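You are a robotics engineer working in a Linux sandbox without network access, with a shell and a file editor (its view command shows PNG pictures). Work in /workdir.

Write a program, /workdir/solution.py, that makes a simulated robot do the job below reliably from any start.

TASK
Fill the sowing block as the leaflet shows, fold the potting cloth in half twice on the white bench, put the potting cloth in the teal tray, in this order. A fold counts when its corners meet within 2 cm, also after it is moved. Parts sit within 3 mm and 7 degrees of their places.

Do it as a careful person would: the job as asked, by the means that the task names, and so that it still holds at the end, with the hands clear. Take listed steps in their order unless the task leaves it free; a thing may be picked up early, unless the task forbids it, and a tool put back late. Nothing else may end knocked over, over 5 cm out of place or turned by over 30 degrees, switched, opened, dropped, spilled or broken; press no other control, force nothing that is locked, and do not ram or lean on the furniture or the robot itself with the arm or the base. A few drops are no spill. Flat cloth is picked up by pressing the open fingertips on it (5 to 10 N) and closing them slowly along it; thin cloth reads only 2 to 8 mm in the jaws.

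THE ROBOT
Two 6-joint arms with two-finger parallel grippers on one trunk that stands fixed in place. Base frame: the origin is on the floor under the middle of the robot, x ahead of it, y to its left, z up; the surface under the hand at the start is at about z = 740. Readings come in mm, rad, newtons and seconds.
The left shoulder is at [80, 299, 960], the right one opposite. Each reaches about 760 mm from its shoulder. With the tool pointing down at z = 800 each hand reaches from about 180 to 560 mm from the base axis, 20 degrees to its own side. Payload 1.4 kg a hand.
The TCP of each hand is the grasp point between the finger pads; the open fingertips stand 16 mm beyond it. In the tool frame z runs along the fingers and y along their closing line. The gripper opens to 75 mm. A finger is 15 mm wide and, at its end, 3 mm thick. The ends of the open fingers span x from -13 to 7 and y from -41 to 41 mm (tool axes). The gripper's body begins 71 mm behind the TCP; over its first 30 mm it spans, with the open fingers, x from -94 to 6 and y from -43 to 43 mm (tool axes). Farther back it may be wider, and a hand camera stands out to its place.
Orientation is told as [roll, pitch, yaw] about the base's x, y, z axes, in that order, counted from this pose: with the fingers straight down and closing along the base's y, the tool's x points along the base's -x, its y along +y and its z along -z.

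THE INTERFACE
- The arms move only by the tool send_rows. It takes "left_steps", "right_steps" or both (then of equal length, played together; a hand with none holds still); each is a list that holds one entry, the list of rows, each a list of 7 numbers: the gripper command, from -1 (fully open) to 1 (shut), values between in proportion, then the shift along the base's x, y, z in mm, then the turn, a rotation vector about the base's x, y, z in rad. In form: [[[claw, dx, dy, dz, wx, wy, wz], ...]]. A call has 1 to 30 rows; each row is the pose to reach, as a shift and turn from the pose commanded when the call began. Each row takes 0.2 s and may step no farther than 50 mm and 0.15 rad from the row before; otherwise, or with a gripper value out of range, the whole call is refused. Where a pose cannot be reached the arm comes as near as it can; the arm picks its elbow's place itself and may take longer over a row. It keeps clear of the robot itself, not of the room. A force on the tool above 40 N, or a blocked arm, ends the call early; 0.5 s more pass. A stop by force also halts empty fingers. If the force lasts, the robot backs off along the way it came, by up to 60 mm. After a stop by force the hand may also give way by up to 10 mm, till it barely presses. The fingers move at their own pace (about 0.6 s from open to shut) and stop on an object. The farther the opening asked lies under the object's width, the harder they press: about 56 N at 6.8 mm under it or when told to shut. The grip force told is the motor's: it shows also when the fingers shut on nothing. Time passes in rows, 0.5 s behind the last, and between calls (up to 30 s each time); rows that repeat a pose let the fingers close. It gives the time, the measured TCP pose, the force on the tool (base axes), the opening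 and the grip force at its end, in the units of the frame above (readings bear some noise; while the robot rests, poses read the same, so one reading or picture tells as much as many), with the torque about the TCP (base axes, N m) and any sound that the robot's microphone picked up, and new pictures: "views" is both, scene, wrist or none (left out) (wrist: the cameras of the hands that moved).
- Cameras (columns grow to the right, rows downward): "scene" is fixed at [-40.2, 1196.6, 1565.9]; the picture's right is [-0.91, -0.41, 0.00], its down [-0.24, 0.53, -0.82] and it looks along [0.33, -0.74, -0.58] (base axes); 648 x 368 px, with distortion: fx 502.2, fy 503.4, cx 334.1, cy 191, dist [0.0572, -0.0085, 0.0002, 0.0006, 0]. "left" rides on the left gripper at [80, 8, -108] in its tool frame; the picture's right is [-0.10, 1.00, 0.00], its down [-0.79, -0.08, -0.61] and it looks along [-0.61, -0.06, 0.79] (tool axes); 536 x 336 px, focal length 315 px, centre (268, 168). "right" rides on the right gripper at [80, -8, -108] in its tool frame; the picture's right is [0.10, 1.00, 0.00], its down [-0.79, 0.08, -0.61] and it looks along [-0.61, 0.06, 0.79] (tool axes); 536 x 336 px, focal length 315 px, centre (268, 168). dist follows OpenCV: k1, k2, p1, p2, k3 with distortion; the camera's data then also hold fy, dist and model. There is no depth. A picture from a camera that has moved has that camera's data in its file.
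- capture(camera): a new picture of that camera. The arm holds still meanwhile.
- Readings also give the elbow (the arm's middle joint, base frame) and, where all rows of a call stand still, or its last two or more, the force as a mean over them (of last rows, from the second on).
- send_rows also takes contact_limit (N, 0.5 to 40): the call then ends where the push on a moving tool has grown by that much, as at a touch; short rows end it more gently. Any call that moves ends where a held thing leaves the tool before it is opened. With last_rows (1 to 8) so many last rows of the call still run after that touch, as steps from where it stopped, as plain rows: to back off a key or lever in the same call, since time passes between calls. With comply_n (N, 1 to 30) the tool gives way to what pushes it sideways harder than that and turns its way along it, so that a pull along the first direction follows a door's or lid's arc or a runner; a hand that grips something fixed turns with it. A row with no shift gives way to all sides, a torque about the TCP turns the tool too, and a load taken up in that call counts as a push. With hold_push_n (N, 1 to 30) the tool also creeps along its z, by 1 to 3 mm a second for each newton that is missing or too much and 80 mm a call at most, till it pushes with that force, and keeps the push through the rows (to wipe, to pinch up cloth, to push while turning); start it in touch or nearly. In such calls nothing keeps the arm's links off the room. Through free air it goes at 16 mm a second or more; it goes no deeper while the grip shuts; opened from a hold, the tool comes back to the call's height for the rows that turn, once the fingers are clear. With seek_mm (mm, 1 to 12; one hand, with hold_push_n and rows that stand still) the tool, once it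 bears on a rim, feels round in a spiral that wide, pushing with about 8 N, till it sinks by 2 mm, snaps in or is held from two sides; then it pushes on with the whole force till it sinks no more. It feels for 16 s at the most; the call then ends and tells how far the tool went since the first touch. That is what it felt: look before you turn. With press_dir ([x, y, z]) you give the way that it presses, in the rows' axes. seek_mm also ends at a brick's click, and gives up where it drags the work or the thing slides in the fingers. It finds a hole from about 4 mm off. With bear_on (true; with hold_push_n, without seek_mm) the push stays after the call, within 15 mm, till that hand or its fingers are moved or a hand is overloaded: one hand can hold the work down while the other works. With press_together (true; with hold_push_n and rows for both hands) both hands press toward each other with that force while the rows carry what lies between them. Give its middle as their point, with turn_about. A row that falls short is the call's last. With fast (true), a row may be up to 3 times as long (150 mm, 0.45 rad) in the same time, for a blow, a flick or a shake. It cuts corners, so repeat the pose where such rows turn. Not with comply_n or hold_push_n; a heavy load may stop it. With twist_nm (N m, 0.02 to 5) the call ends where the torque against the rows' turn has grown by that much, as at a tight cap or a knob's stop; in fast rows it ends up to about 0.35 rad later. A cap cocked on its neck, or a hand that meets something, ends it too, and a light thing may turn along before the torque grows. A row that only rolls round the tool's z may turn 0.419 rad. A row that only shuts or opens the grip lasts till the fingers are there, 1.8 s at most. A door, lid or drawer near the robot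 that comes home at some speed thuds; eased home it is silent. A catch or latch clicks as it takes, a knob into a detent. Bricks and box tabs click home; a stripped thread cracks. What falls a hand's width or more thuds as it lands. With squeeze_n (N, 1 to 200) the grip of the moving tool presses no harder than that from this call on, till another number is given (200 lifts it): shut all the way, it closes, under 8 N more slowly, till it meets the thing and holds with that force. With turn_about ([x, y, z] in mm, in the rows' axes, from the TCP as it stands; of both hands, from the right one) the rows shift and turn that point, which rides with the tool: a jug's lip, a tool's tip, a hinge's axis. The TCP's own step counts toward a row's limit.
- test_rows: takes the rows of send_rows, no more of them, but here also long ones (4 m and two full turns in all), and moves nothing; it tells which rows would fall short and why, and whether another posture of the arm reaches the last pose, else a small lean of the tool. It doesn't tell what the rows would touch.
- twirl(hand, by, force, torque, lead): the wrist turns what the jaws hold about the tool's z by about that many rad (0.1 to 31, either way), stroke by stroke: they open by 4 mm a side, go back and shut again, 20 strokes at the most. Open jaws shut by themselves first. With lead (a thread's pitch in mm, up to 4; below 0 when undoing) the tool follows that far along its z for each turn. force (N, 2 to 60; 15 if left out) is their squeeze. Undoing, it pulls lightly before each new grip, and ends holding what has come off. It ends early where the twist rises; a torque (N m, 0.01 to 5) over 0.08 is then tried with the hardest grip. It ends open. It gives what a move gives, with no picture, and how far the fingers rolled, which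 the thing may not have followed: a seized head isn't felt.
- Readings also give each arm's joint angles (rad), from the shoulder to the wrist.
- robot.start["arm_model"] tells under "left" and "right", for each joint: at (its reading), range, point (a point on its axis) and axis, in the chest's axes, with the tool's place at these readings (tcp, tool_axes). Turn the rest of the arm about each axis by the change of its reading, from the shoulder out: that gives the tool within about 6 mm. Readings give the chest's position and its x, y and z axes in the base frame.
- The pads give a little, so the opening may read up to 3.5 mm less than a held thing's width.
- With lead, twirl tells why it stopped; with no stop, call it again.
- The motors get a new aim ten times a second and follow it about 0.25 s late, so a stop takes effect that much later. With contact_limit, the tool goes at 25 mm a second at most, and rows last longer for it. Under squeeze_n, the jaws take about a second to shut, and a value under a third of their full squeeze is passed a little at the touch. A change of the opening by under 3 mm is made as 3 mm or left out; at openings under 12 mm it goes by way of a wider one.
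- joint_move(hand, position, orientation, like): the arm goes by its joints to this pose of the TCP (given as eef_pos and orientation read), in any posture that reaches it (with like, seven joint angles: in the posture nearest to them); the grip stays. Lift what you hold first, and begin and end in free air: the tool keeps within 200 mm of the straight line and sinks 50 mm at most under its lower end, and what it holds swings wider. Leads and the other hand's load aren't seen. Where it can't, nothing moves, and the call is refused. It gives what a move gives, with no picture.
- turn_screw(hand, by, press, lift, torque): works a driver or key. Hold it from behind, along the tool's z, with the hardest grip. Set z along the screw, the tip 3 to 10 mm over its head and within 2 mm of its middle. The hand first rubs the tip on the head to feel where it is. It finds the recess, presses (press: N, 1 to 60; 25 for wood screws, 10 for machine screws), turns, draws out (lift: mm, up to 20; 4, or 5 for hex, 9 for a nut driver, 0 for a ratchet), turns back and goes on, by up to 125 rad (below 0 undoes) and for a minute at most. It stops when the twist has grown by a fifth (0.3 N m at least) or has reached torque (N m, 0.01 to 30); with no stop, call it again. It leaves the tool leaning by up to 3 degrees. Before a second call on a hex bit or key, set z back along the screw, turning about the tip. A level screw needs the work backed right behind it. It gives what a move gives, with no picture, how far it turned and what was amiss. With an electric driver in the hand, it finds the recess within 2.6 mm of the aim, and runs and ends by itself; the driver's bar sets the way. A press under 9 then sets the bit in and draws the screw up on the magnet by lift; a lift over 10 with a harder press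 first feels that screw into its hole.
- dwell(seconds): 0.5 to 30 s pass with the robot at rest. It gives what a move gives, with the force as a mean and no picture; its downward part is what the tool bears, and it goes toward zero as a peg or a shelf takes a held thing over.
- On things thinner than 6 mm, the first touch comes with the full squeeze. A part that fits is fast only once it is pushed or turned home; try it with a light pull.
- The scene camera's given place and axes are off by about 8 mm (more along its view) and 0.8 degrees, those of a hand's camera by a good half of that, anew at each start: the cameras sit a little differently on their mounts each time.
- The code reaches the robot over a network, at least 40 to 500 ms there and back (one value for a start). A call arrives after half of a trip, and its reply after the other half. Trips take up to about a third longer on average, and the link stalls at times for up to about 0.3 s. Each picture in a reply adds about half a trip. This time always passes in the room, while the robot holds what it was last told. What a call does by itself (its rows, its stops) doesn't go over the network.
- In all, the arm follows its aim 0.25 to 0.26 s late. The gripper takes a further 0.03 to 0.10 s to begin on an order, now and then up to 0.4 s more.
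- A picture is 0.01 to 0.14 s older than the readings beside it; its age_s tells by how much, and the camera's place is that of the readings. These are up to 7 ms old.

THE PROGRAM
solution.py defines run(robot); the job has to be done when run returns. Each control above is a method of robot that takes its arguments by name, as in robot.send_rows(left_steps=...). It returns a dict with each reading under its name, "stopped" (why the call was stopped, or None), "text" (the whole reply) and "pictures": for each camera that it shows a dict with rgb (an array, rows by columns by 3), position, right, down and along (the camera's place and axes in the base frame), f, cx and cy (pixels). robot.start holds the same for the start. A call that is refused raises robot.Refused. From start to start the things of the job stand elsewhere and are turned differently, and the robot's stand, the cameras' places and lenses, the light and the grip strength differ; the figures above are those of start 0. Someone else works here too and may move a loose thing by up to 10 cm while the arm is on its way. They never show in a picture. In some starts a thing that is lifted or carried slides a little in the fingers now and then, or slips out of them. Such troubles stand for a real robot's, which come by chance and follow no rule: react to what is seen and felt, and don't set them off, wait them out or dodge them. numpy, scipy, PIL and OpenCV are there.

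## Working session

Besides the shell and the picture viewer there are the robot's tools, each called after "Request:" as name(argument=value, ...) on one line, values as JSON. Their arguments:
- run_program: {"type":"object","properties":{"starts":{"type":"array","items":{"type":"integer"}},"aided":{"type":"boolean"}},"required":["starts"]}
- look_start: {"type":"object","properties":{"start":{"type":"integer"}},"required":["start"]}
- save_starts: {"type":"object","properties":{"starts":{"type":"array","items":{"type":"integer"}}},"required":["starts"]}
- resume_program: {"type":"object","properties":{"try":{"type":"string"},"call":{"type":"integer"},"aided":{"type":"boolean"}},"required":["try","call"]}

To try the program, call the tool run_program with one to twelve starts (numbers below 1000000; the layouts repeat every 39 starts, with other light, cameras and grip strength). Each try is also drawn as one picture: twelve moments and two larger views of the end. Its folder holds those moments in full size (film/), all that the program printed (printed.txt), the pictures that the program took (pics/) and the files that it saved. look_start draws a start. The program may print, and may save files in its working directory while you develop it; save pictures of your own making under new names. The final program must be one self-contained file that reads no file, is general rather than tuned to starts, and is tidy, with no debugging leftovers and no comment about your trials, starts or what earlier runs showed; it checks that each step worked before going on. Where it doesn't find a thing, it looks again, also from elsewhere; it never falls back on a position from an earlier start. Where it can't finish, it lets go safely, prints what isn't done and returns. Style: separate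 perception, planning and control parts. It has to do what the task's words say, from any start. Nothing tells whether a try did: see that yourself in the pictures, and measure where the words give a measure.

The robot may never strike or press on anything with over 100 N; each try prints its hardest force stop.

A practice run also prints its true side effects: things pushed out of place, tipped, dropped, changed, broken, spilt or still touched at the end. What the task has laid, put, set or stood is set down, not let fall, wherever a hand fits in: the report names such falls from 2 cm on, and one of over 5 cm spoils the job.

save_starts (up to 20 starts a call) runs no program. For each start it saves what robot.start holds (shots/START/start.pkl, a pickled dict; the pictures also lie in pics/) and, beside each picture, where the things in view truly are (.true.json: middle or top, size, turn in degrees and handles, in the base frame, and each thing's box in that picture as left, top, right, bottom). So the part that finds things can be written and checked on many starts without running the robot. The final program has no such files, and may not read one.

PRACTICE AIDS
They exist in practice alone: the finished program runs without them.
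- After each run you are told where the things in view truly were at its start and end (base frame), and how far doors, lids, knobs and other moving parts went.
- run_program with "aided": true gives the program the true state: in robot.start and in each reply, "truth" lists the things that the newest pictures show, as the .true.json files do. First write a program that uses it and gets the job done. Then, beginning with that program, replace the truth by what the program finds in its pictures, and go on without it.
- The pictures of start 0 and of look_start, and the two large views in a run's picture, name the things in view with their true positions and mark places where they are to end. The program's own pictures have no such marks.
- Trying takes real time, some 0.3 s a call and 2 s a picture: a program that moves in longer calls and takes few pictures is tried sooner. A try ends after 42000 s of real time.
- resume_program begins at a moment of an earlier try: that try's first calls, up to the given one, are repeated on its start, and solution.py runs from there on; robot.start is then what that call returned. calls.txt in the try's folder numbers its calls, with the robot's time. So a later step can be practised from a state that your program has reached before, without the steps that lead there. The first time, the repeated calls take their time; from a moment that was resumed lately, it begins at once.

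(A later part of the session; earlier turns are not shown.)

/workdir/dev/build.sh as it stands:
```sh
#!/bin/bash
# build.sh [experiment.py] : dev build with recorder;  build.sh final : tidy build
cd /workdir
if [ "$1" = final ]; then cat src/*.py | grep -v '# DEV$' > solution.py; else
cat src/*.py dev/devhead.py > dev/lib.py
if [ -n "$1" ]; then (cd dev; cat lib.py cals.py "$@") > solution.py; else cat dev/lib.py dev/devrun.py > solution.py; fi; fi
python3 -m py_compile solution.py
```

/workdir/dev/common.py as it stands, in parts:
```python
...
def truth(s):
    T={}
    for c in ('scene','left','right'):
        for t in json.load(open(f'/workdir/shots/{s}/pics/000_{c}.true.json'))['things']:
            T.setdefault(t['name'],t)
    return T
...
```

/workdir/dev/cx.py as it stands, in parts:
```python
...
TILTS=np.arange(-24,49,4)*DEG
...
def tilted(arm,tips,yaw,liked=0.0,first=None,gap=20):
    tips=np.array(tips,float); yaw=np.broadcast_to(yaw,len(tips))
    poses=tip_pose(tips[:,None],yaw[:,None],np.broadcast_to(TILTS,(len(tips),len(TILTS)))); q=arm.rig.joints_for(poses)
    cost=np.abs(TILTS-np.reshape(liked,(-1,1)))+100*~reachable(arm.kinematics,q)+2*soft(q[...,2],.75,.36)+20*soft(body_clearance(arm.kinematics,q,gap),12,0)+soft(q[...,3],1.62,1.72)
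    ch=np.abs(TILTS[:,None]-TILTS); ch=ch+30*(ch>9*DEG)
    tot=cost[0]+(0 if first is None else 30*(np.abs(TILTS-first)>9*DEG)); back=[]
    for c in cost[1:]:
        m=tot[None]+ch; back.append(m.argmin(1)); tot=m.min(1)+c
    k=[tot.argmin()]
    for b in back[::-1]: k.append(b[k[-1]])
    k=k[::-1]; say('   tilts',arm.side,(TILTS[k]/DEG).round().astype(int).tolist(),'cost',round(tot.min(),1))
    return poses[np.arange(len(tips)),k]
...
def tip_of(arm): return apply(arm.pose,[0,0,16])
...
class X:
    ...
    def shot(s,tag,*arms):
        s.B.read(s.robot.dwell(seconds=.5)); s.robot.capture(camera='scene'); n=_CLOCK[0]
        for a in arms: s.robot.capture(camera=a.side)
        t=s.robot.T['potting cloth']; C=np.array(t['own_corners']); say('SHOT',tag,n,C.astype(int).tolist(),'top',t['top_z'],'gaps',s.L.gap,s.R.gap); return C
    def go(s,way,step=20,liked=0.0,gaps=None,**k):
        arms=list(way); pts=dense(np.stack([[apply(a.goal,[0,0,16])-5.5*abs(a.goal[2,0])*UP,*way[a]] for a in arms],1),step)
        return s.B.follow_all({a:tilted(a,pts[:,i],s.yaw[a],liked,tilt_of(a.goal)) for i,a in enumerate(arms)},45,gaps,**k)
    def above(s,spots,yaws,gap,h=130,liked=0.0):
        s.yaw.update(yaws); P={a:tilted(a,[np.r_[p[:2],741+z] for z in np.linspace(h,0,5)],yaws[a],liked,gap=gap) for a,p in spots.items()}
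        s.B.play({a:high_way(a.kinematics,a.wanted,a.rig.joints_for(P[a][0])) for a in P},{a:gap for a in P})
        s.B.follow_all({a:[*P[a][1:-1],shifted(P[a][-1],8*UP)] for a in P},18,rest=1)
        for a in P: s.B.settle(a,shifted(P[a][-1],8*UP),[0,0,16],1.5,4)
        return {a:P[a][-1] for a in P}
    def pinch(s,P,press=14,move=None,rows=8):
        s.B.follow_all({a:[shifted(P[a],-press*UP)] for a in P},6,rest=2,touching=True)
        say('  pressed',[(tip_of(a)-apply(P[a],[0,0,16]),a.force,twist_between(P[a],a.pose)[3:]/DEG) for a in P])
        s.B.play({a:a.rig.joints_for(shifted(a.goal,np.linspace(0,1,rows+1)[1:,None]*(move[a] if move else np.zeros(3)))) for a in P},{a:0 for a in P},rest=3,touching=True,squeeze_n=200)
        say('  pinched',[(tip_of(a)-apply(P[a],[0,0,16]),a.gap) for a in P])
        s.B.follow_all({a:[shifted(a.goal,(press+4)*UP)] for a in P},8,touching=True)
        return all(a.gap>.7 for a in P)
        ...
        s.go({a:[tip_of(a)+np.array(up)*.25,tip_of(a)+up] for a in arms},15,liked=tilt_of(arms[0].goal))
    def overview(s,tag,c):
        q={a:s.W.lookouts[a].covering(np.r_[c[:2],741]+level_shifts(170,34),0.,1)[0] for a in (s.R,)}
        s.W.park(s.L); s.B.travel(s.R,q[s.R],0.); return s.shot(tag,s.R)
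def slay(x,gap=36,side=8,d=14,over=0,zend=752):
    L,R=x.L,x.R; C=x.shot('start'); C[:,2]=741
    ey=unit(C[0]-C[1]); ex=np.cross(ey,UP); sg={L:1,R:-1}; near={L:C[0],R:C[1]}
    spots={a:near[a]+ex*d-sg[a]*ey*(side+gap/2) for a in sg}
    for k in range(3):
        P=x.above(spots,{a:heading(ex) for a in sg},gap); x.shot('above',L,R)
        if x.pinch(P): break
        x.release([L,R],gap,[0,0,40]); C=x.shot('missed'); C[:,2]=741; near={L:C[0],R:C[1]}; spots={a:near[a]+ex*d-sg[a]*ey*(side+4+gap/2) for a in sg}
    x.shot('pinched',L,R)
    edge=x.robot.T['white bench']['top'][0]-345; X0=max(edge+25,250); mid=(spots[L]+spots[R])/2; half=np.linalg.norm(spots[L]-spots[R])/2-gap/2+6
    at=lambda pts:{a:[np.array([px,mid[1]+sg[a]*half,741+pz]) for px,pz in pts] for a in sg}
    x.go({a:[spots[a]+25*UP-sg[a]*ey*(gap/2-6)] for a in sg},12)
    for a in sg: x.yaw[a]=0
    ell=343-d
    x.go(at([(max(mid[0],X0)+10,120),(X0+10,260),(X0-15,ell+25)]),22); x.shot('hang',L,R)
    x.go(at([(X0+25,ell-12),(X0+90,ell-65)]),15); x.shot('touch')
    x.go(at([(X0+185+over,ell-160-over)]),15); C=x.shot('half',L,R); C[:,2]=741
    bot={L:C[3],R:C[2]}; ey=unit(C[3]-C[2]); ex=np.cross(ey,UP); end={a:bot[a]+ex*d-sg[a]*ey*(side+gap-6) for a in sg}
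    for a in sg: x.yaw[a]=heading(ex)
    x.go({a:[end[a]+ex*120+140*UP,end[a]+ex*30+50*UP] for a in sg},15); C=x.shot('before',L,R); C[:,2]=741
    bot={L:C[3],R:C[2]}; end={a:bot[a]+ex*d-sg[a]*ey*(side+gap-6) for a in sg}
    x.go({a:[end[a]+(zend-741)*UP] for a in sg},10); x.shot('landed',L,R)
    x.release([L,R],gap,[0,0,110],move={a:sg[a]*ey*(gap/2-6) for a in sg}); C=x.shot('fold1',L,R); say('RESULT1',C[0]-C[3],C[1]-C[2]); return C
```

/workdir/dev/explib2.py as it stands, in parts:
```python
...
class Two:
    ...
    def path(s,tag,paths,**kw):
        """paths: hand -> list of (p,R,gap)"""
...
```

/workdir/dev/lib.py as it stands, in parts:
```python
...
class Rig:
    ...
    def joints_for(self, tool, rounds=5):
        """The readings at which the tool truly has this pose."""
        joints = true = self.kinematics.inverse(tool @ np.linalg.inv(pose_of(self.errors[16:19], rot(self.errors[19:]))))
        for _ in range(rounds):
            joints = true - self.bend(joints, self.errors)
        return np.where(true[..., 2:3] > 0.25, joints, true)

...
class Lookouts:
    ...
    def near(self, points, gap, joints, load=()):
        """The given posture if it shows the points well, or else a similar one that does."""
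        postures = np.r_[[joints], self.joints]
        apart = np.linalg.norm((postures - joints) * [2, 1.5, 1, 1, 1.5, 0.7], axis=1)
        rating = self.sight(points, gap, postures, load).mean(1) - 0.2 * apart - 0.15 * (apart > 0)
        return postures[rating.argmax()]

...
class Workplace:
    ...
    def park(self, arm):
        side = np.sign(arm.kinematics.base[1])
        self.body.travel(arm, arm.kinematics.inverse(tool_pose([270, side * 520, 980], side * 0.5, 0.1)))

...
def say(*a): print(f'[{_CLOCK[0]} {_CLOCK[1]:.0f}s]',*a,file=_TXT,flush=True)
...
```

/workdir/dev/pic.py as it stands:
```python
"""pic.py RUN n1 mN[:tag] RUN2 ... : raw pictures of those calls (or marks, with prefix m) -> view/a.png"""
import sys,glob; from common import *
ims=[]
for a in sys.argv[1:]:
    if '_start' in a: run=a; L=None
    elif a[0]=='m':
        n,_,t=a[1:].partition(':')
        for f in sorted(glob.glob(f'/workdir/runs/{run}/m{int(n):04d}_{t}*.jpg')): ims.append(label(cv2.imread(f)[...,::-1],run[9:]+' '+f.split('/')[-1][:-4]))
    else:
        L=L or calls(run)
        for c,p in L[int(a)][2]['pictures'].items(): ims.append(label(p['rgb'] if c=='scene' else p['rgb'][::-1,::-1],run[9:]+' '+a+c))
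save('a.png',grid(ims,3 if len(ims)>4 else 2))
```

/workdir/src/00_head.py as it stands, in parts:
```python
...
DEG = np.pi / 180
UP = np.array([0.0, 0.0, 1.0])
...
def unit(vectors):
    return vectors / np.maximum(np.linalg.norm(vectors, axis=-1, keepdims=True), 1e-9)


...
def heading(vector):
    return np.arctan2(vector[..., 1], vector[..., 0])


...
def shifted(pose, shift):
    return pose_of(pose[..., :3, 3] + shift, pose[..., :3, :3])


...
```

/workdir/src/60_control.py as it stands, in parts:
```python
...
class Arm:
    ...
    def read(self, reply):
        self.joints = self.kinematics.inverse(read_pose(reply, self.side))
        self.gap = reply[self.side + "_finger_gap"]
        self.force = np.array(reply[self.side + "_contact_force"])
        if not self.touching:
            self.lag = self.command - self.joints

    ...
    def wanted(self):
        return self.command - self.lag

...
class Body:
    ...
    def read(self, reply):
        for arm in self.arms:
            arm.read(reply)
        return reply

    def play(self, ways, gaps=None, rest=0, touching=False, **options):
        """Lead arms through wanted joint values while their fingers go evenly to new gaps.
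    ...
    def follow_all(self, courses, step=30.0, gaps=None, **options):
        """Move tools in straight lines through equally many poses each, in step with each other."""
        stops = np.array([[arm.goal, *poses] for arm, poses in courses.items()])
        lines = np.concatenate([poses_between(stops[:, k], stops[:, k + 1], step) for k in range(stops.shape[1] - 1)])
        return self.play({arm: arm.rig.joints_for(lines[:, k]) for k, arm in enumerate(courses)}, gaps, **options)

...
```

```bash
cd /workdir; cat src/70_survey.py src/74_fill.py; sed -n 1,60p src/44_grasps.py
```

```text
# ======================================================================================================
# The job
# ======================================================================================================

class Workplace:
    """What is known of the things on the bench, and the looking that keeps it up to date."""

    def __init__(self, robot):
        self.body = Body(robot)
        self.left, self.right = self.body.arms
        self.lookouts = {arm: Lookouts(arm.rig) for arm in self.body.arms}
        self.block, self.places, self.seated = None, {}, []
        self.first_views = [View(robot.start["pictures"][arm.side], arm.rig, arm.joints, arm.gap) for arm in self.body.arms]

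    def park(self, arm):
        side = np.sign(arm.kinematics.base[1])
        self.body.travel(arm, arm.kinematics.inverse(tool_pose([270, side * 520, 980], side * 0.5, 0.1)))

    def look_from(self, arm, joints, gap=0.0):
        self.body.travel(arm, joints, None if arm.load else gap)
        return self.body.look(arm)

    def fit_mounts(self):
        for arm, view in zip(self.body.arms, self.first_views):
            others = iter(self.lookouts[arm].covering(np.array([[400, arm.kinematics.base[1], BENCH]]), Hand.OPEN, 3))
            while not arm.rig.fit_mount(view):
                joints = next(others, None)
                if joints is None:
                    raise Failure(f"the {arm.side} camera does not show its fingers")
                view = self.look_from(arm, joints, Hand.OPEN)

    def sight_block(self, view):
        """The empty block in a picture of a camera that may be some degrees off; None if it is not there."""
        def fits():
            if self.block is not None:
                yield align([(view, view.free)], Block.outline, self.block, spread_of(25, 4 * DEG), (9, 6, 4, 3, 2, 1.5))
                yield find_block(view, lambda pose: view.free, self.block[:2, 3], 60, heading(self.block[:3, 0]) + np.arange(-12, 13, 3) * DEG)
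            yield find_block(view, lambda pose: view.free, np.array([590, 330]), 240, np.arange(0, 180, 4) * DEG, (0, np.pi))

        return next((fit for fit in fits() if fit.support > 0.72 and fit.count > 200), None)

    def survey(self):
        """Find the block and calibrate both arms on it; gives the left camera's pictures."""
        self.fit_mounts()
        sightings, views = [], []

        def note(view):
            views.append(view)
            fit = self.sight_block(view)
            if fit is not None:
                sightings.append(Sighting(view, fit, sightings[-1].stay if sightings else 0))
                self.block, misses = calibrate(sightings)
                if misses[-1] > 7 and len(sightings) > 1:
                    sightings[-1].stay += 1
                    self.block, misses = calibrate(sightings)
                say('block',round(fit.support,2),fit.count,'stay',sightings[-1].stay,'misses',misses.round(1))  # DEV

        self.park(self.right)
        area = grid_of(np.arange(450, 760, 40), np.arange(120, 600, 40), [Block.TOP])
        for joints in self.lookouts[self.left].covering(area, 0.0, 5):
            if self.block is None:
                note(self.look_from(self.left, joints))
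        if self.block is None:
            raise Failure("the sowing block was not found")
        for arm, count in ((self.left, 7), (self.right, 7)):
            postures = self.lookouts[arm].spread(apply(self.block, np.r_[Block.HOLES, Block.CORNERS]), 0.0, count, [arm.joints])
            for joints in shortest_tour(arm.joints, postures):
                note(self.look_from(arm, joints))
            self.park(arm)
        self.sightings=sightings  # DEV
        for view in views:
            view.place()
        return [view for view in views if view.rig is self.left.rig]


    def obstacles(self, *without):
        places = {**self.places, **{part: seat_of(self.block, part) for part in self.seated}}
        return Obstacles(self.block, {part: pose for part, pose in places.items() if part not in without})

    def usable(self, view, part=None, before=None, block=None):
        """The pixels that neither the load nor another known part covers; with before, only parts nearer than that count."""
        eye = view.camera[:3, 3]
        reach = np.inf if before is None else np.linalg.norm(before - eye)
        places = {**self.places, **{other: seat_of(self.block if block is None else block, other) for other in self.seated}}
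        hulls = [other.hull(pose) for other, pose in places.items() if other is not part and np.linalg.norm(pose[:3, 3] - eye) < reach]
        return view.free_of(hulls + [apply(view.tool, hull) for hull in view.load])

    def find_part(self, part, views, fallen):
        """The best fit and its rating for a part that stands on the bench or, if fallen, stands or lies anywhere."""
        spots = grid_of(np.arange(165, 800, 5), np.arange(-120, 680, 5), [BENCH])
        on_block = Block.distance(apply(np.linalg.inv(self.block), spots + 10 * UP)) < 0
        spots[on_block, 2] = Block.TOP
        sights = [(view, self.usable(view, part)) for view in views]
        count = 10 if "milky" in part.materials else 4
        found = search_part(sights, part, pose_of(spots if fallen else spots[~on_block]), spread_of([5, 5, 0.5], 0.5 * DEG), count)
        if fallen and found[1] < 0.6:
            poses = np.concatenate([pose_of(spots[k % 2::2], about(2, k * np.pi / 12)) @ part.lying() for k in range(24)])
            lying = search_part(sights[-6:], part, poses, spread_of([5, 5, 2], 5 * DEG), count)
            found = max(found, lying, key=lambda entry: entry[1])
        say('found',part.name,found[0].pose[:3,3],found[0].pose[:3,2],round(found[1],2))  # DEV
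        return found

    def look_over(self, points, count, taken=()):
        arm = self.left
        postures = self.lookouts[arm].covering(points, arm.gap if arm.load else 0.0, count, [view.joints for view in taken], arm.load)
        return [self.look_from(arm, joints) for joints in shortest_tour(arm.joints, postures)]

    def look_for_parts(self, views=(), fallen=False, held=None):
        """Look the bench over till all loose parts are found, closer and from other sides where one is in doubt."""
        self.places, views = {}, list(views)
        area = grid_of(np.arange(170, 720, 30), np.arange(40, 620, 30), [BENCH + 40])
        views += self.look_over(area, 5, views)
        for needed in (0.56, 0.52, 0.47, 0.42):
            doubts = []
            for part in sorted(PARTS, key=lambda part: "milky" in part.materials):
                if part not in [*self.seated, *self.places, held]:
                    fit, rating = self.find_part(part, views, fallen or needed < 0.55)
                    if rating > needed:
                        self.places[part] = fit.pose
                    else:
                        doubts.append(part.hull(fit.pose))
            if not doubts:
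                return
            views += self.look_over(area * [1, 1.25, 1] - [0, 130, 0], 3, views) + self.look_over(np.concatenate(doubts), 2, views)

    def look_for_block(self):
        """Find the block near where it was, with whatever sits in it."""
        views = []
        for count in range(5):
            around = self.block[:3, 3] + level_shifts(120 + 20 * count, 30)
            views += self.look_over(around, 1, views)
            view = views[-1]
            yaws = heading(self.block[:3, 0]) + np.arange(-45, 46, 3) * DEG

            def usable_at(pose):
                return self.usable(view, block=pose_of([0, 0, 0]) if pose is None else pose)

            fit = align([(view, usable_at(self.block))], Block.outline, self.block, spread_of(5, DEG), (9, 6, 4, 3, 2, 1.5))
            if fit.support < 0.7:
                fit = find_block(view, usable_at, self.block[:2, 3], 140, yaws)
            say('block again',fit.pose[:3,3],round(fit.support,2),fit.count); mark(view,'block',Block.outline,fit.pose)  # DEV
            if fit.support > 0.7 and fit.count > 100:
                self.block = levelled(fit.pose)
                return views
        raise Failure("the sowing block was not found again")

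    def check_seated(self):
        """Look at the block from three sides and strike off the parts that do not sit in their holes."""
        views = self.look_for_block()
        views += self.look_over(apply(self.block, Block.HOLES + 30 * UP), 3, views)
        for part in list(self.seated):
            seat = seat_of(self.block, part)
            sights = [(view, self.usable(view, part, seat[:3, 3])) for view in views]
            fit, rating = fit_part(sights, part, seat, spread_of(2, DEG), Block.HOLE_DEPTH + 2)
            miss = twist_between(seat, fit.pose)
            say('seated',part.name,miss/[1,1,1,DEG,DEG,DEG],round(fit.support,2),round(rating,2))  # DEV
            if rating < 0.3 or np.linalg.norm(miss[:3]) > 6:
                self.seated.remove(part)
        return views

    def refit_part(self, part, view):
        """The part's pose in a close picture, or as known if too little of it shows; raises if it is not there."""
        pose = self.obstacles().places[part]
        usable = self.usable(view, part, pose[:3, 3])
        if shown_share(view, usable, part, pose) < 0.4:
            say('  refit',part.name,'hidden'); mark(view,'part',part.outline,pose,usable)  # DEV
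            return pose
        sunk = (Block.HOLE_DEPTH + 2) * (part in self.seated)
        guess = snap(view, usable, lambda eye: part.outline(eye, sunk), pose, level_shifts(7, 0.5))[0]
        fit, rating = fit_part([(view, usable)], part, guess, spread_of([2, 2, 0.7], DEG if pose[2, 2] > 0.95 else 3 * DEG), sunk)
        say('  refit',part.name,twist_between(pose,fit.pose)/[1,1,1,DEG,DEG,DEG],round(rating,2),round(fit.support,2),fit.count); mark(view,'part',part.outline,fit.pose,usable)  # DEV
        if fit.support < 0.42 or rating < 0.22:
            raise Failure(f"the {part.name} is not where it was")
        upright = fit.pose[2, 2] > np.cos(2 * DEG)
        return pose_of(fit.pose[:3, 3]) if upright else fit.pose

    def refit_block(self, view):
        """The block's pose in a close picture, which also updates its place; raises if it is not where it was."""
        usable = self.usable(view)
        fit = align([(view, usable)], Block.outline, self.block, spread_of([2, 2, 0.4], np.array([0.15, 0.15, 0.5]) * DEG), (9, 6, 4, 3, 2, 1.5))
        say('  block',twist_between(self.block,fit.pose)/[1,1,1,DEG,DEG,DEG],round(fit.support,2),fit.count); mark(view,'block',Block.outline,fit.pose,usable)  # DEV
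        if fit.support < 0.5:
            raise Failure("the block is not where it was")
        self.block = levelled(fit.pose)
        return fit.pose


class Filling:
    """Puts the parts into the block with the left hand."""

    SQUEEZE = 35.0
    AIMS = (0.0, 2.5, -2.5)

    def __init__(self, workplace):
        self.workplace, self.body, self.arm = workplace, workplace.body, workplace.left
        self.part = self.gripped = self.held = self.aside_from = None
        self.misses = 0

    def router(self, part, *ignored):
        return Router(self.arm.rig, self.workplace.obstacles(part, *ignored), part)

    def allows(self, way):
        return self.body.allows(self.arm, way.poses[::-1])

    def plan_take(self, part):
        """The part to take and the way to it: the wanted one, or else a neighbour that stands in the way."""
        places = self.workplace.places
        if part not in places:
            raise Failure(f"the {part.name} was not found")
        self.aside_from = None
        for way in filter(self.allows, self.router(part).takes(places[part])):
            return part, way
        self.aside_from = places[part][:3, 3]
        near = sorted(set(places) - {part}, key=lambda other: np.linalg.norm(places[other][:3, 3] - self.aside_from))[:4]
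        for other in sorted(near, key=lambda other: not any(self.router(part, other).takes(places[part]))):
            for way in filter(self.allows, self.router(other).takes(places[other], self.aside_from)):
                return other, way
        raise Failure(f"the hand cannot get at the {part.name}")

    def look_at(self, points, way):
        """A picture of the points from the top of a way, or from near it."""
        arm = self.arm
        gap = arm.gap if arm.load else way.gap
        joints = self.workplace.lookouts[arm].near(points, gap, arm.rig.joints_for(way.poses[-1]), arm.load)
        return self.workplace.look_from(arm, joints, gap)

    def descend(self, poses):
        self.body.travel(self.arm, self.arm.rig.joints_for(poses[-1]))
        self.body.follow(self.arm, poses[-2::-1], 14.0, rest=1)

    def withdraw(self, poses):
        """Go up a way from the present height on."""
        above = poses[poses[:, 2, 3] > self.arm.pose[2, 3] + 2]
        if len(above):
            self.body.follow(self.arm, above, 14.0, rest=1)

    def note_hold(self, part, held):
        self.part, self.held = part, held
        self.arm.load = [part.hull(held)] if part else []

    def take(self, part, way):
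        body, arm, workplace = self.body, self.arm, self.workplace
        planned = workplace.places[part]
        say('take',part.name,way.poses[0][:3,3],'yaw',round(heading(-way.poses[0][:3,0])/DEG),'slant',round(way.slant/DEG),'room',round(way.room),'gap',way.gap)  # DEV

        def poses_after(view):
            workplace.places[part] = workplace.refit_part(part, view)
            return shifted(way.poses, apply(workplace.places[part], part.grip * UP) - apply(planned, part.grip * UP))

        poses = poses_after(self.look_at(part.hull(planned), way))
        try:
            self.descend(poses[3:])
            poses = poses_after(body.look(arm))
            body.follow(arm, poses[2::-1], 10.0, rest=1)
            body.settle(arm, poses[0], [0, 0, 0], 1.8, 3.0)
            gap = body.grip(arm, 0.0, self.SQUEEZE)
            if abs(gap - jaw_gap(part, part.grip) + 2) > 6:
                body.grip(arm, way.gap)
                raise Failure(f"the fingers missed the {part.name}")
            self.gripped = centred(np.linalg.inv(arm.pose) @ workplace.places.pop(part), part.grip)
            say('  gap',gap,'held',self.gripped[:3,3])  # DEV
            self.note_hold(part, self.gripped)
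        finally:
            self.withdraw(poses)

    def check_hold(self, view):
        """Update how the part lies in the fingers; raises if it has left them."""
        part = self.part
        if view.gap < 8:
            self.note_hold(None, None)
            raise Failure(f"the {part.name} slipped out of the fingers")
        self.note_hold(part, fit_held(view, part, self.gripped))
        change = twist_between(self.gripped, self.held)
        if np.linalg.norm(change[:3]) > 3.5 or abs(change[4]) > 4 * DEG:
            self.gripped = self.held
        view.load = self.arm.load

    def put(self):
        body, arm, workplace, part = self.body, self.arm, self.workplace, self.part
        self.check_hold(body.look(arm))
        router = self.router(part)
        place, way = next((put for put in router.puts(self.held, self.aside_from) if self.allows(put[1])), (None, None))
        if way is None:
            raise Failure(f"there is no place for the {part.name}")
        in_hole = place is router.seat
        say('put',part.name,in_hole,way.poses[0][:3,3],'yaw',round(heading(-way.poses[0][:3,0])/DEG),'slant',round(way.slant/DEG),'room',round(way.room))  # DEV
        aim = self.AIMS[self.misses % len(self.AIMS)] * unit(way.poses[0, :3, 0] * [1, 1, 0])

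        def poses_after(view):
            self.check_hold(view)
            goal = shifted(seat_of(workplace.refit_block(view), part), aim) if in_hole else place
            return shifted(placing(way.poses[0], self.held, goal), way.poses[:, :3, 3] - way.poses[0, :3, 3])

        sought = apply(workplace.block, np.r_[Block.HOLES, Block.CORNERS]) if in_hole else part.hull(place)
        poses = poses_after(self.look_at(sought, way))
        try:
            self.descend(poses[2:])
            poses = poses_after(body.look(arm))
            self.lower(poses, in_hole)
            body.grip(arm, way.gap)
            self.note_hold(None, None)
            self.misses = 0
            if in_hole:
                workplace.seated.append(part)
            else:
                workplace.places[part] = place
            self.withdraw(poses[:3])
            workplace.refit_part(part, body.look(arm))
        finally:
            self.withdraw(poses)

    def lower(self, poses, in_hole):
        """Set the held part down the last stretch of a way; raises if it stays on the hole's rim."""
        body, arm, foot = self.body, self.arm, self.held[:3, 3]

        def sinks(height, radius=0.0):
            goal = shifted(poses[0], height * UP)
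            ring = shifted(goal, about(2, np.arange(9 if radius else 0) * np.pi / 4) @ [radius, 0, 0])
            body.follow(arm, [*ring, goal], 4.0, rest=1, touching=True)
            say('  down',height,radius,apply(arm.pose, foot) - apply(goal, foot),arm.force)  # DEV
            return apply(arm.pose, foot)[2] - apply(goal, foot)[2] < 8.5

        if in_hole:
            body.settle(arm, shifted(poses[2], -2 * UP), foot, 0.8, 4.0)
        entered = not in_hole or any(sinks(6, radius) for radius in (0, 2.5, 5))
        if not (entered and sinks(-3)) and in_hole:
            self.misses += 1
            raise Failure(f"the {self.part.name} does not go into its hole")

    def review(self):
        """Find anew where everything is."""
        views = self.workplace.check_seated()
        self.workplace.look_for_parts(views, fallen=True, held=self.part)

    def run(self):
        """Seat the parts in the leaflet's order, and go over them again at the end."""
        workplace, troubles = self.workplace, 0
        for _ in range(60):
            wanted = [part for part in PARTS if part not in workplace.seated]
            if not wanted:
                self.review()
                if len(workplace.seated) == len(PARTS):
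                    return
                continue
            try:
                misses = self.misses
                if self.part is None:
                    self.take(*self.plan_take(wanted[0]))
                self.put()
            except Failure as trouble:
                say('TROUBLE',trouble)  # DEV
                troubles += 1
                if troubles > 12:
                    raise
                if self.misses == misses:
                    self.review()
        raise Failure("the block does not get full")


# ======================================================================================================
# Planning: taking and placing parts
# ======================================================================================================

SLANTS = np.arange(-140, 141, 5) * DEG


class Obstacles:
    """The bench, the block and the parts, as the hand must keep clear of them."""

    def __init__(self, block, places):
        self.block, self.places = block, places

    def clearance(self, tools, balls, with_block=True):
        """Least room around balls that ride with each tool pose."""
        centres = apply(tools, balls[:, :3]).reshape(-1, 3)
        room = np.full(len(centres), 60.0)
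        low = np.flatnonzero(centres[:, 2] - np.resize(balls[:, 3], len(centres)) < BENCH + 120)
        centres = centres[low]
        if with_block:
            room[low] = np.minimum(centres[:, 2] - BENCH + 4, Block.distance(apply(np.linalg.inv(self.block), centres)) + 6)
        for part, pose in self.places.items():
            near = np.flatnonzero(np.linalg.norm(centres - apply(pose, [0, 0, 40]), axis=1) < 110)
            distance = part.distance(apply(np.linalg.inv(pose), centres[near]))
            room[low[near]] = np.minimum(room[low[near]], distance)
        room = room.reshape(tools.shape[:-2] + (-1,))
        return np.where(room < 60, room - balls[:, 3], 60).min(-1)


@dataclass(eq=False)
class Access:
    """A way for the hand to a part's place: tool poses from the place up to where the part can be carried."""

    poses: np.ndarray
    slant: float
    gap: float
    room: float
    merit: float


def jaw_gap(part, height):
    """The width of the part where fingers with their TCP at this height touch it."""
    return 2 * part.radius(np.linspace(height - Hand.TIP, height + 35, 30)).max()


def accesses(rig, obstacles, part, place, height, slants, in_hole=False):
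    """The free ways to a place, best first, for a part held at this height and at these slants to the fingers."""
    axis, grip = place[:3, 2], apply(place, [0, 0, height])
    grip[2] = max(grip[2], BENCH + Hand.TIP + 3)
    bearing = heading(grip - rig.kinematics.base)
    if axis[2] > 0.95:
        yaws = bearing + np.arange(-130, 131, 10) * DEG
    else:
        yaws = heading(axis) + np.array([0, np.pi])
    slant, yaw, backing = grid_of(slants, yaws, (-0.65, -0.3, 0, 0.35, 0.8)).T
    tilt = slant - np.arctan2(about(2, yaw)[..., 0] @ axis, axis[2])
    keep = (np.abs(tilt - 5 * DEG) < 58 * DEG) & (np.abs(backing - tilt) < 0.45)
    slant, yaw, backing, tilt = (values[keep] for values in (slant, yaw, backing, tilt))
```

```bash
cd /workdir; ls runs | tail -8; cat runs/*023*start10/log.txt | cut -c1-260 | grep -v settle; cd dev; python3 pic.py $(basename ../runs/*023*start10) 25 28 33 38 44 50
```

```text
022_start10
022_start11
022_start13
022_start14
022_start4
022_start6
023_start10
023_start6
[2 1s] SHOT start 2 [[400, 69, 742], [417, -254, 741], [760, -241, 741], [740, 78, 752]] top 758.0 gaps 75.0 75.0
[2 1s]    tilts left [0, 0, 0, 0, 0] cost 0.1
[2 1s]    tilts right [0, 0, 0, 0, 0] cost 0.0
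[9 11s] SHOT above 7 [[400, 69, 742], [417, -254, 741], [760, -241, 741], [740, 78, 752]] top 758.0 gaps 35.1 35.1
[10 14s]   pressed [(array([-0.39, -0.35,  1.27]), array([2.3, 0.3, 7.2]), array([ 0.02,  0.31, -0.03])), (array([ 0.93,  0.03, -0.6 ]), array([-3. ,  0.4,  7. ]), array([ 0.02, -0.1 ,  0.05]))]
[11 22s]   pinched [(array([ 1.28, -4.36,  1.07]), 8.4), (array([ 1.49,  0.48, -0.55]), 7.5)]
[16 26s] SHOT pinched 14 [[403, 46, 751], [429, -233, 741], [753, -242, 741], [735, 78, 743]] top 764.0 gaps 1.2 2.4
[16 26s]    tilts left [0, 0, 0] cost 0.0
[16 26s]    tilts right [0, 0, 0] cost 0.0
[17 28s]    tilts left [0, 0, 4, 4, 8, 8, 4, 4, 4, 8, 8, 12, 16, 20, 24, 28, 36, 40] cost 4.9
[17 28s]    tilts right [0, 0, 0, 0, 0, 0, 0, 0, 0, 0, 0, 0, 4, 8, 12, 20, 24, 28] cost 2.2
[22 34s] SHOT hang 20 [[294, 43, 1083], [313, -227, 1084], [348, -301, 840], [321, 12, 779]] top 1117.0 gaps 1.2 2.4
[22 34s]    tilts left [36, 36, 32, 28, 28, 28, 24, 24, 24, 24] cost 5.2
[22 34s]    tilts right [24, 24, 20, 20, 16, 16, 12, 12, 12, 12] cost 3.1
[25 38s] SHOT touch 25 [[398, 44, 1004], [414, -224, 994], [429, -289, 741], [376, 27, 742]] top 1020.0 gaps 1.2 2.4
[25 38s]    tilts left [28, 28, 28, 28, 28, 28, 28, 28, 28, 28] cost 4.9
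[25 38s]    tilts right [8, 8, 8, 8, 8, 8, 8, 8, 8, 12] cost 1.6
[30 43s] SHOT half 28 [[493, 43, 907], [509, -223, 896], [429, -289, 741], [377, 27, 742]] top 923.0 gaps 1.2 2.4
[30 43s]    tilts left [32, 32, 32, 32, 28, 28, 24, 20, 16, 16, 12, 8, 8] cost 5.5
[30 43s]    tilts right [12, 12, 16, 16, 12, 12, 8, 4, 0, 0, 0, 0, 0] cost 2.0
[35 48s] SHOT before 33 [[408, 10, 787], [463, -254, 778], [422, -292, 741], [387, 28, 742]] top 801.0 gaps 1.2 2.4
[35 48s]    tilts left [4, 4, 4, 0, 0, 0] cost 0.3
[35 48s]    tilts right [0, 0, 0, 0, 0, 0] cost 0.0
[40 52s] SHOT landed 38 [[393, 1, 761], [427, -262, 742], [411, -290, 741], [387, 28, 742]] top 765.0 gaps 1.2 2.4
[41 55s]    tilts left [0, 0, 0, 0, 0, 4, 4, 4] cost 0.3
[41 55s]    tilts right [0, 0, 0, 0, 0, 0, 0, 0] cost 0.1
[46 58s] SHOT fold1 44 [[390, 9, 743], [420, -273, 747], [412, -291, 741], [388, 29, 742]] top 759.0 gaps 35.7 36.3
[46 58s] RESULT1 [  2. -20.   1.] [ 8. 18.  6.]
[51 67s] SHOT end 50 [[390, 9, 743], [420, -273, 747], [412, -291, 741], [388, 29, 742]] top 759.0 gaps 35.7 0.0
```

```bash
cd /workdir/dev; python3 pic.py 023_start10 7 8 9 20 28 33 38 44 51
```

```text
(no output)
```

View /workdir/view/a.png

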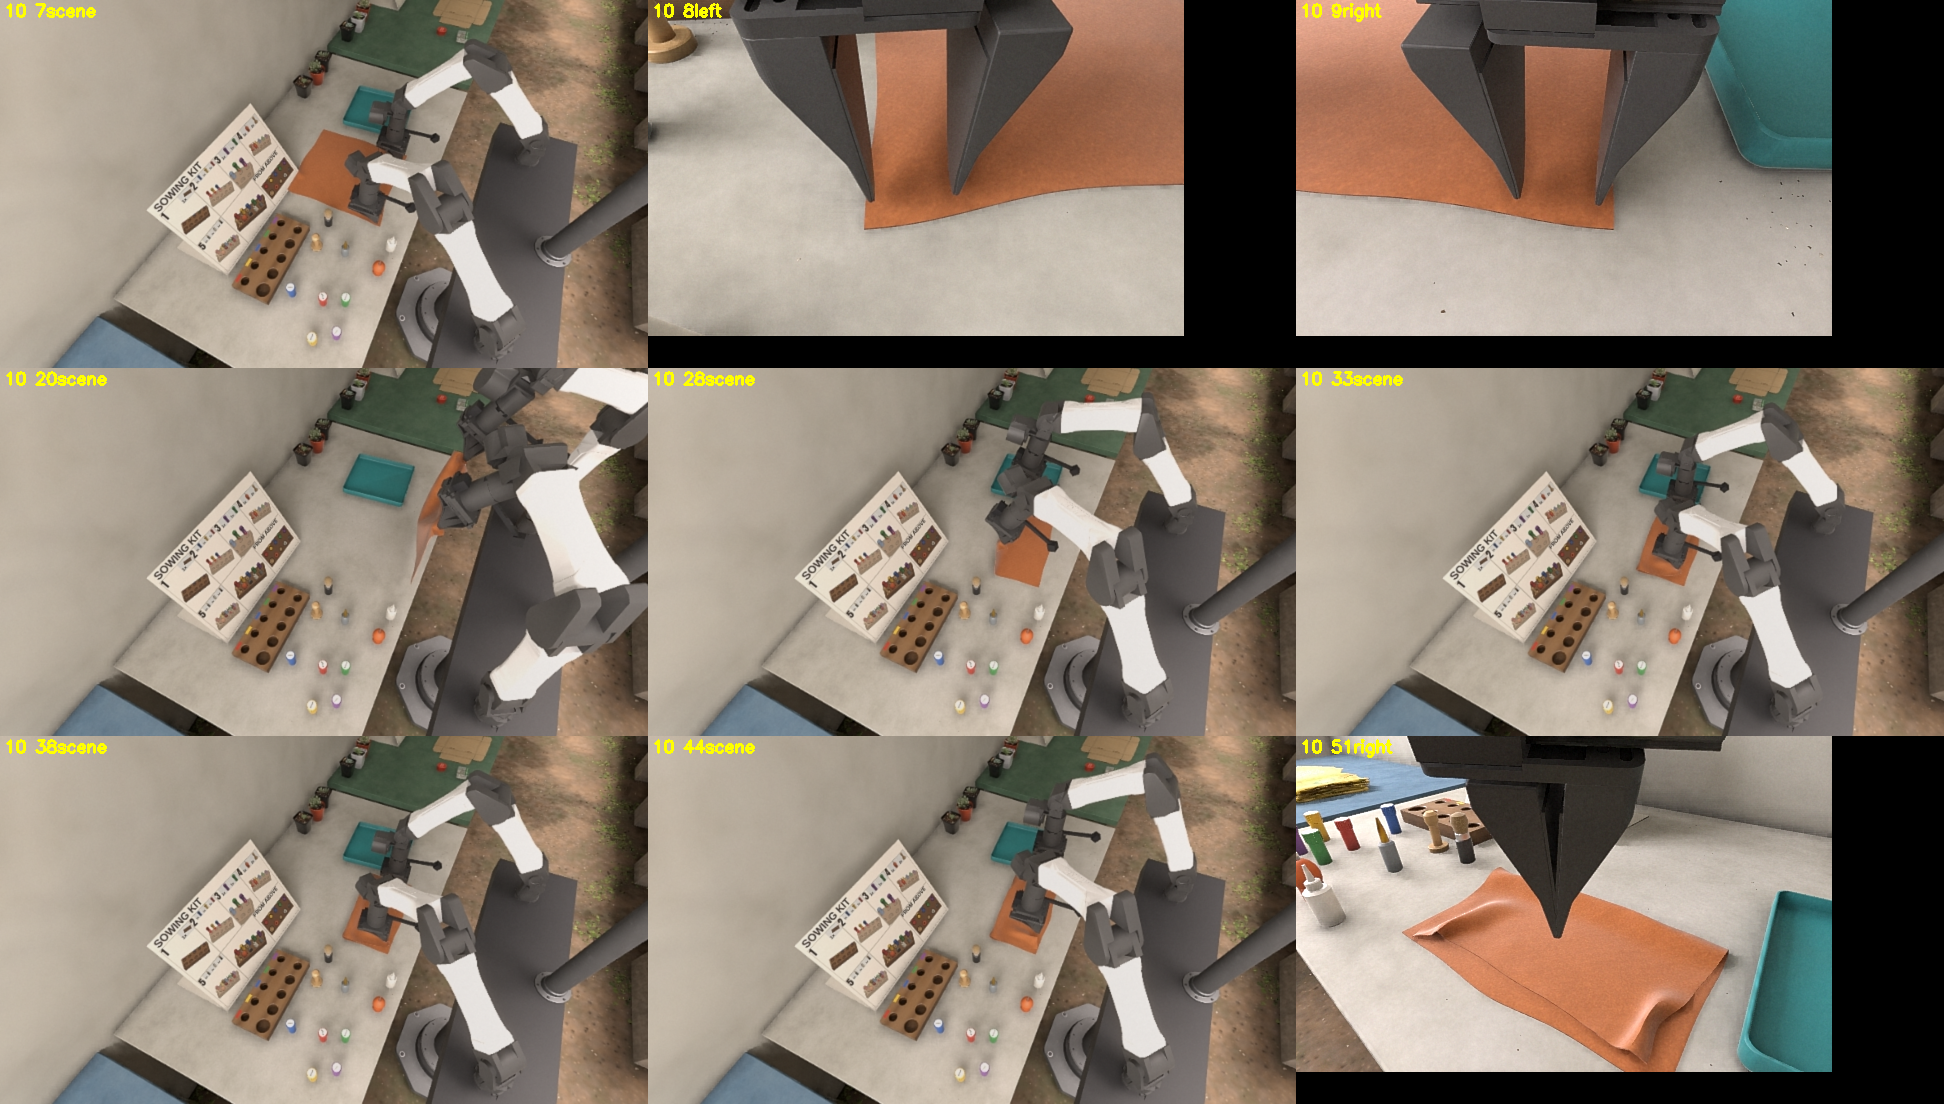

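```bash
cd /workdir; cut -c1-200 dev/cals.py | tail -11; cat dev/mkcal.py | cut -c1-220; cat dev/common.py; cat > /tmp/q.py <<'E'
import sys; sys.path.insert(0,'/workdir/dev')
from common import *
for s in (6,10,11,12,13,16,30):
    T=truth(s); print(s, T['white bench']['top'][0]-345, np.array(T['potting cloth']['own_corners'])[:,:2].astype(int).tolist(), T['teal tray']['top'][:2], T['teal tray'].get('turn_deg',T['teal tray'].get('yaw_deg')))
E
python3 /tmp/q.py
```

```text
def begin(robot):
    robot=Recorder(robot); W=Workplace(robot); st=robot.start; here=np.array(st['left_eef_pos']+st['right_eef_pos'])
    c=[v for k,v in CALS.items() if np.abs(here-k).max()<2]
    if c:
        W.number,B,rigs=c[0]; W.block=np.array(B)
        for a in W.body.arms:
            a.rig.errors,m=map(np.array,rigs[a.side]); a.rig.mount=pose_of(m[:3,3],rot(rotvec(m[:3,:3])))
        W.views=[]
    else: W.views=W.survey(); W.number=None
    pickle.dump(dict(block=W.block,rigs={a.side:(a.rig.errors,a.rig.mount) for a in W.body.arms}),open('cal.pkl','wb'))
    return robot,W
"""collect calibrations of earlier runs into dev/cals.py (dev builds only)"""
import glob,pickle,os,numpy as np
out={}
for p in sorted(glob.glob('/workdir/runs/*/cal.pkl')):
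    c=pickle.load(open(p,'rb'))
    if len(c['rigs']['left'][0])!=22 or '_start' not in p: continue
    st=pickle.load(open(os.path.dirname(p)+'/log.pkl','rb'))[2]
    if st['time_s']>0: continue
    key=tuple(round(v) for v in st['left_eef_pos']+st['right_eef_pos'])
    out[key]=(int(os.path.dirname(p).split('start')[1]),c['block'].round(4).tolist(),{s:(e.round(6).tolist(),m.round(6).tolist()) for s,(e,m) in c['rigs'].items()})
open('/workdir/dev/cals.py','w').write('CALS='+repr(out)+'''
def begin(robot):
    robot=Recorder(robot); W=Workplace(robot); st=robot.start; here=np.array(st['left_eef_pos']+st['right_eef_pos'])
    c=[v for k,v in CALS.items() if np.abs(here-k).max()<2]
    if c:
        W.number,B,rigs=c[0]; W.block=np.array(B)
        for a in W.body.arms:
            a.rig.errors,m=map(np.array,rigs[a.side]); a.rig.mount=pose_of(m[:3,3],rot(rotvec(m[:3,:3])))
        W.views=[]
    else: W.views=W.survey(); W.number=None
    pickle.dump(dict(block=W.block,rigs={a.side:(a.rig.errors,a.rig.mount) for a in W.body.arms}),open('cal.pkl','wb'))
    return robot,W
''')
print(sorted(v[0] for v in out.values()))
import pickle, json, numpy as np, cv2
def load(s):
    return pickle.load(open(f'/workdir/shots/{s}/start.pkl','rb'))
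def truth(s):
    T={}
    for c in ('scene','left','right'):
        for t in json.load(open(f'/workdir/shots/{s}/pics/000_{c}.true.json'))['things']:
            T.setdefault(t['name'],t)
    return T
def save(name,rgb):
    cv2.imwrite('/workdir/view/'+name, cv2.cvtColor(np.ascontiguousarray(rgb),cv2.COLOR_RGB2BGR))
def grid(ims,n):
    h=max(i.shape[0] for i in ims); w=max(i.shape[1] for i in ims)
    out=np.zeros((h*((len(ims)+n-1)//n),w*n,3),np.uint8)
    for k,i in enumerate(ims):
        out[(k//n)*h:(k//n)*h+i.shape[0],(k%n)*w:(k%n)*w+i.shape[1]]=i
    return out
def label(im,t):
    im=np.ascontiguousarray(im).copy()
    cv2.putText(im,str(t),(4,16),cv2.FONT_HERSHEY_SIMPLEX,0.55,(255,255,0),2)
    return im
from scipy.spatial.transform import Rotation as Rot
def up(i,k): return cv2.resize(np.ascontiguousarray(i),None,fx=k,fy=k,interpolation=cv2.INTER_CUBIC)
def rlog(d): return pickle.load(open(f'/workdir/runs/{d}/log.pkl','rb'))
def calls(d):
    f=open(f'/workdir/runs/{d}/log.pkl','rb'); out=[]
    while True:
        try: out.append(pickle.load(f))
        except Exception: return out
def scatter(x,y,c=None,xl=None,yl=None,title='',size=260,step=None):
    x,y=np.asarray(x,float),np.asarray(y,float); xl=xl or (x.min(),x.max()); yl=yl or (y.min(),y.max()); im=np.full((size,size,3),255,np.uint8)
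    f=lambda a,b:(int((a-xl[0])/(xl[1]-xl[0])*size),int(size-(b-yl[0])/(yl[1]-yl[0])*size))
    if step:
        for a in np.arange(np.ceil(xl[0]/step)*step,xl[1],step): cv2.line(im,f(a,yl[0]),f(a,yl[1]),(225,)*3 if a else (120,)*3)
        for a in np.arange(np.ceil(yl[0]/step)*step,yl[1],step): cv2.line(im,f(xl[0],a),f(xl[1],a),(225,)*3 if a else (120,)*3)
    c=np.zeros(len(x)) if c is None else (np.asarray(c,float)-np.min(c))/(np.ptp(c)+1e-9)
    for a,b,k in zip(x,y,c): cv2.circle(im,f(a,b),2,(int(255*k),0,int(255*(1-k))),-1)
    cv2.rectangle(im,(0,0),(size-1,size-1),(0,0,0)); cv2.putText(im,title,(4,14),0,.45,(0,0,0)); return im
6 153.0 [[191, 123], [193, -200], [536, -204], [534, 119]] [467.0, -382.0] None
10 303.0 [[400, 69], [417, -254], [760, -241], [740, 78]] [594.0, -419.0] None
11 253.0 [[272, 62], [291, -261], [634, -247], [614, 76]] [582.0, -432.0] None
12 303.0 [[341, 47], [373, -275], [714, -247], [682, 75]] [624.0, -404.0] None
13 303.0 [[371, 99], [403, -223], [744, -195], [712, 127]] [611.0, -352.0] None
16 153.0 [[187, 54], [221, -268], [562, -238], [528, 84]] [497.0, -458.0] None
30 203.0 [[271, 48], [330, -271], [667, -215], [609, 104]] [526.0, -365.0] None
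```

```bash
cd /workdir; python3 - <<'E'
import re
s=open('dev/cx.py').read()
s=s[:s.index('def slay')]
a=s.index('    def pinch'); b=s.index('    def overview')
s=s[:a]+'''    def pinch(s,P,press=14,lift=4):
        s.B.follow_all({a:[shifted(P[a],-press*UP)] for a in P},6,rest=2,touching=True)
        f=[a.force[2] for a in P]; z=[tip_of(a)[2]-740 for a in P]
        s.B.play({a:a.wanted[None] for a in P},{a:0 for a in P},rest=2,touching=True,squeeze_n=200); g=[a.gap for a in P]
        s.B.follow_all({a:[shifted(a.goal,(press+lift)*UP)] for a in P},8,touching=True,rest=1)
        say('  pinch f',np.array(f),'z',np.array(z),'gap',g,[a.gap for a in P])
        return all(a.gap>.7 for a in P)
    def release(s,arms,gap,up,rows=5,move=None):
        s.B.play({a:a.rig.joints_for(shifted(a.goal,np.linspace(0,1,rows+1)[1:,None]*(move[a] if move else np.zeros(3)))) for a in arms},{a:gap for a in arms},rest=1,touching=True)
        s.B.follow_all({a:[shifted(a.goal,np.array(up)*.2),shifted(a.goal,up)] for a in arms},15)
'''+s[b:]
s=s.replace("say('   tilts',arm.side,(TILTS[k]/DEG).round().astype(int).tolist(),'cost',round(tot.min(),1))","tot.min()>25 and say('   tilts',arm.side,(TILTS[k]/DEG).round().astype(int).tolist(),'cost',round(tot.min(),1))")
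s=s.replace("C.astype(int).tolist(),'top',t['top_z'],'gaps',s.L.gap,s.R.gap)","' '.join('%d,%d,%d'%tuple(c-[0,0,740]) for c in C),'top',int(t['top_z']-740),'g',s.L.gap,s.R.gap)")
s+='''
def slay(x,gap=24,side=8,d=14,zend=10,out=0,opento=None,swing=0,hang=25,slow=22):
    L,R=x.L,x.R; C=x.shot('start'); C[:,2]=741
    sg={L:1,R:-1}
    for k in range(3):
        ey=unit(C[0]-C[1]); ex=np.cross(ey,UP); near={L:C[0],R:C[1]}
        spots={a:near[a]+ex*d-sg[a]*ey*(side+2*k+gap/2) for a in sg}
        P=x.above(spots,{a:heading(ex) for a in sg},gap)
        if x.pinch(P): break
        x.release([L,R],gap,[0,0,40]); C=x.shot('missed'); C[:,2]=741
    x.shot('pinched')
    edge=x.robot.T['white bench']['top'][0]-345; X0=max(edge-15,225); mid=(spots[L]+spots[R])/2; half=np.linalg.norm(spots[L]-spots[R])/2-1
    at=lambda pts:{a:[np.array([px,mid[1]+sg[a]*half,741+pz]) for px,pz in pts] for a in sg}
    for a in sg: x.yaw[a]=0
    ell=343-d
    x.go(at([(max(mid[0],X0)+10,120),(X0+20,250)]),22); x.go(at([(X0-5,ell+hang)]),slow); x.shot('hang')
    for k in range(swing): x.B.read(x.robot.dwell(seconds=.5+k*.3)); x.shot('swing')
    x.go(at([(X0+25,ell-12),(X0+90,ell-65)]),15); x.shot('touch')
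    x.go(at([(X0+185,ell-160)]),15); C=x.shot('half',L,R); C[:,2]=741
    def ends(C):
        ey=unit(C[3]-C[2]); ex=np.cross(ey,UP); return ex,ey,{a:(C[3]+C[2])/2+ex*d+sg[a]*ey*half for a in sg}
    ex,ey,end=ends(C)
    for a in sg: x.yaw[a]=heading(ex)
    x.go({a:[end[a]+ex*120+140*UP,end[a]+ex*30+50*UP] for a in sg},15); C=x.shot('before',L,R); C[:,2]=741
    ex,ey,end=ends(C)
    x.go({a:[end[a]+10*UP] for a in sg},10)
    if zend<10: x.B.follow_all({a:[shifted(a.goal,(zend-10)*UP)] for a in sg},6,rest=1,touching=True)
    x.shot('landed')
    x.release([L,R],opento or gap,[0,0,110],move={a:sg[a]*ey*out for a in sg}); C=x.shot('fold1',L,R); say('RESULT1',C[0]-C[3],C[1]-C[2]); return C
def fold2(x,C,closing='y',frac=.5,gap=24,m=8,press=14,zend=18,apex=.85,past=0):
    L,R=x.L,x.R; x.W.park(L); C[:,2]=741
    A=(C[0]+C[3])/2; B=(C[1]+C[2])/2; t=unit(B-A); ex=np.cross(UP,t); inset=m+gap/2 if closing=='y' else m+6
    for k in range(3):
        off=ex*max(frac*168,14 if closing=='y' else 8+gap/2); spot=A+off+t*(inset+4*k)
        P=x.above({R:spot},{R:heading(ex) if closing=='y' else heading(-t)},gap); x.shot('above2',R)
        if x.pinch(P,press): break
        x.release([R],gap,[0,0,40])
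    x.shot('pinched2',R)
    end=B+off-t*(inset-past); span=np.linalg.norm(end-spot); pt=lambda u,z:spot+(end-spot)*u+z*UP
    x.go({R:[pt(.1,40)]},12); x.shot('lift2',R)
    x.go({R:[pt(.3,span/2*apex*.85),pt(.5,span/2*apex)]},15); x.shot('apex2',R)
    x.go({R:[pt(.7,span/2*apex*.8),pt(.9,50)]},15); x.shot('before2',R)
    x.go({R:[pt(1,zend)]},10); x.shot('landed2',R)
    x.release([R],gap+10,t*15+100*UP); C=x.shot('fold2',R); say('RESULT2',C[0]-C[1],C[3]-C[2],'max',np.linalg.norm(C[:,None]-C,axis=2).max().round()); return C
'''
open('dev/cx.py','w').write(s)
open('dev/x6.py','w').write('''
V={6:(dict(gap=20,out=10),dict(closing='y',frac=.5)),
10:(dict(gap=36,zend=-6,out=6,swing=4),dict(closing='y',frac=.25)),
16:(dict(gap=24,zend=-4,out=12),dict(closing='x',frac=.5)),
30:(dict(gap=16,hang=-15,slow=12),dict(closing='y',frac=0)),
11:(dict(gap=24,zend=-4,opento=40,hang=-5,slow=10),dict(closing='x',frac=.25,gap=32))}
def run(robot):
    x=X(robot); v=V[x.W.number]; say(v)
    try:
        C=slay(x,**v[0]); C=fold2(x,C,**v[1]); x.overview('end',C.mean(0)+[80,80,0])
    except Exception: say('FAILED',traceback.format_exc())
''')
E
dev/build.sh cx.py x6.py
```

```text
(no output)
```

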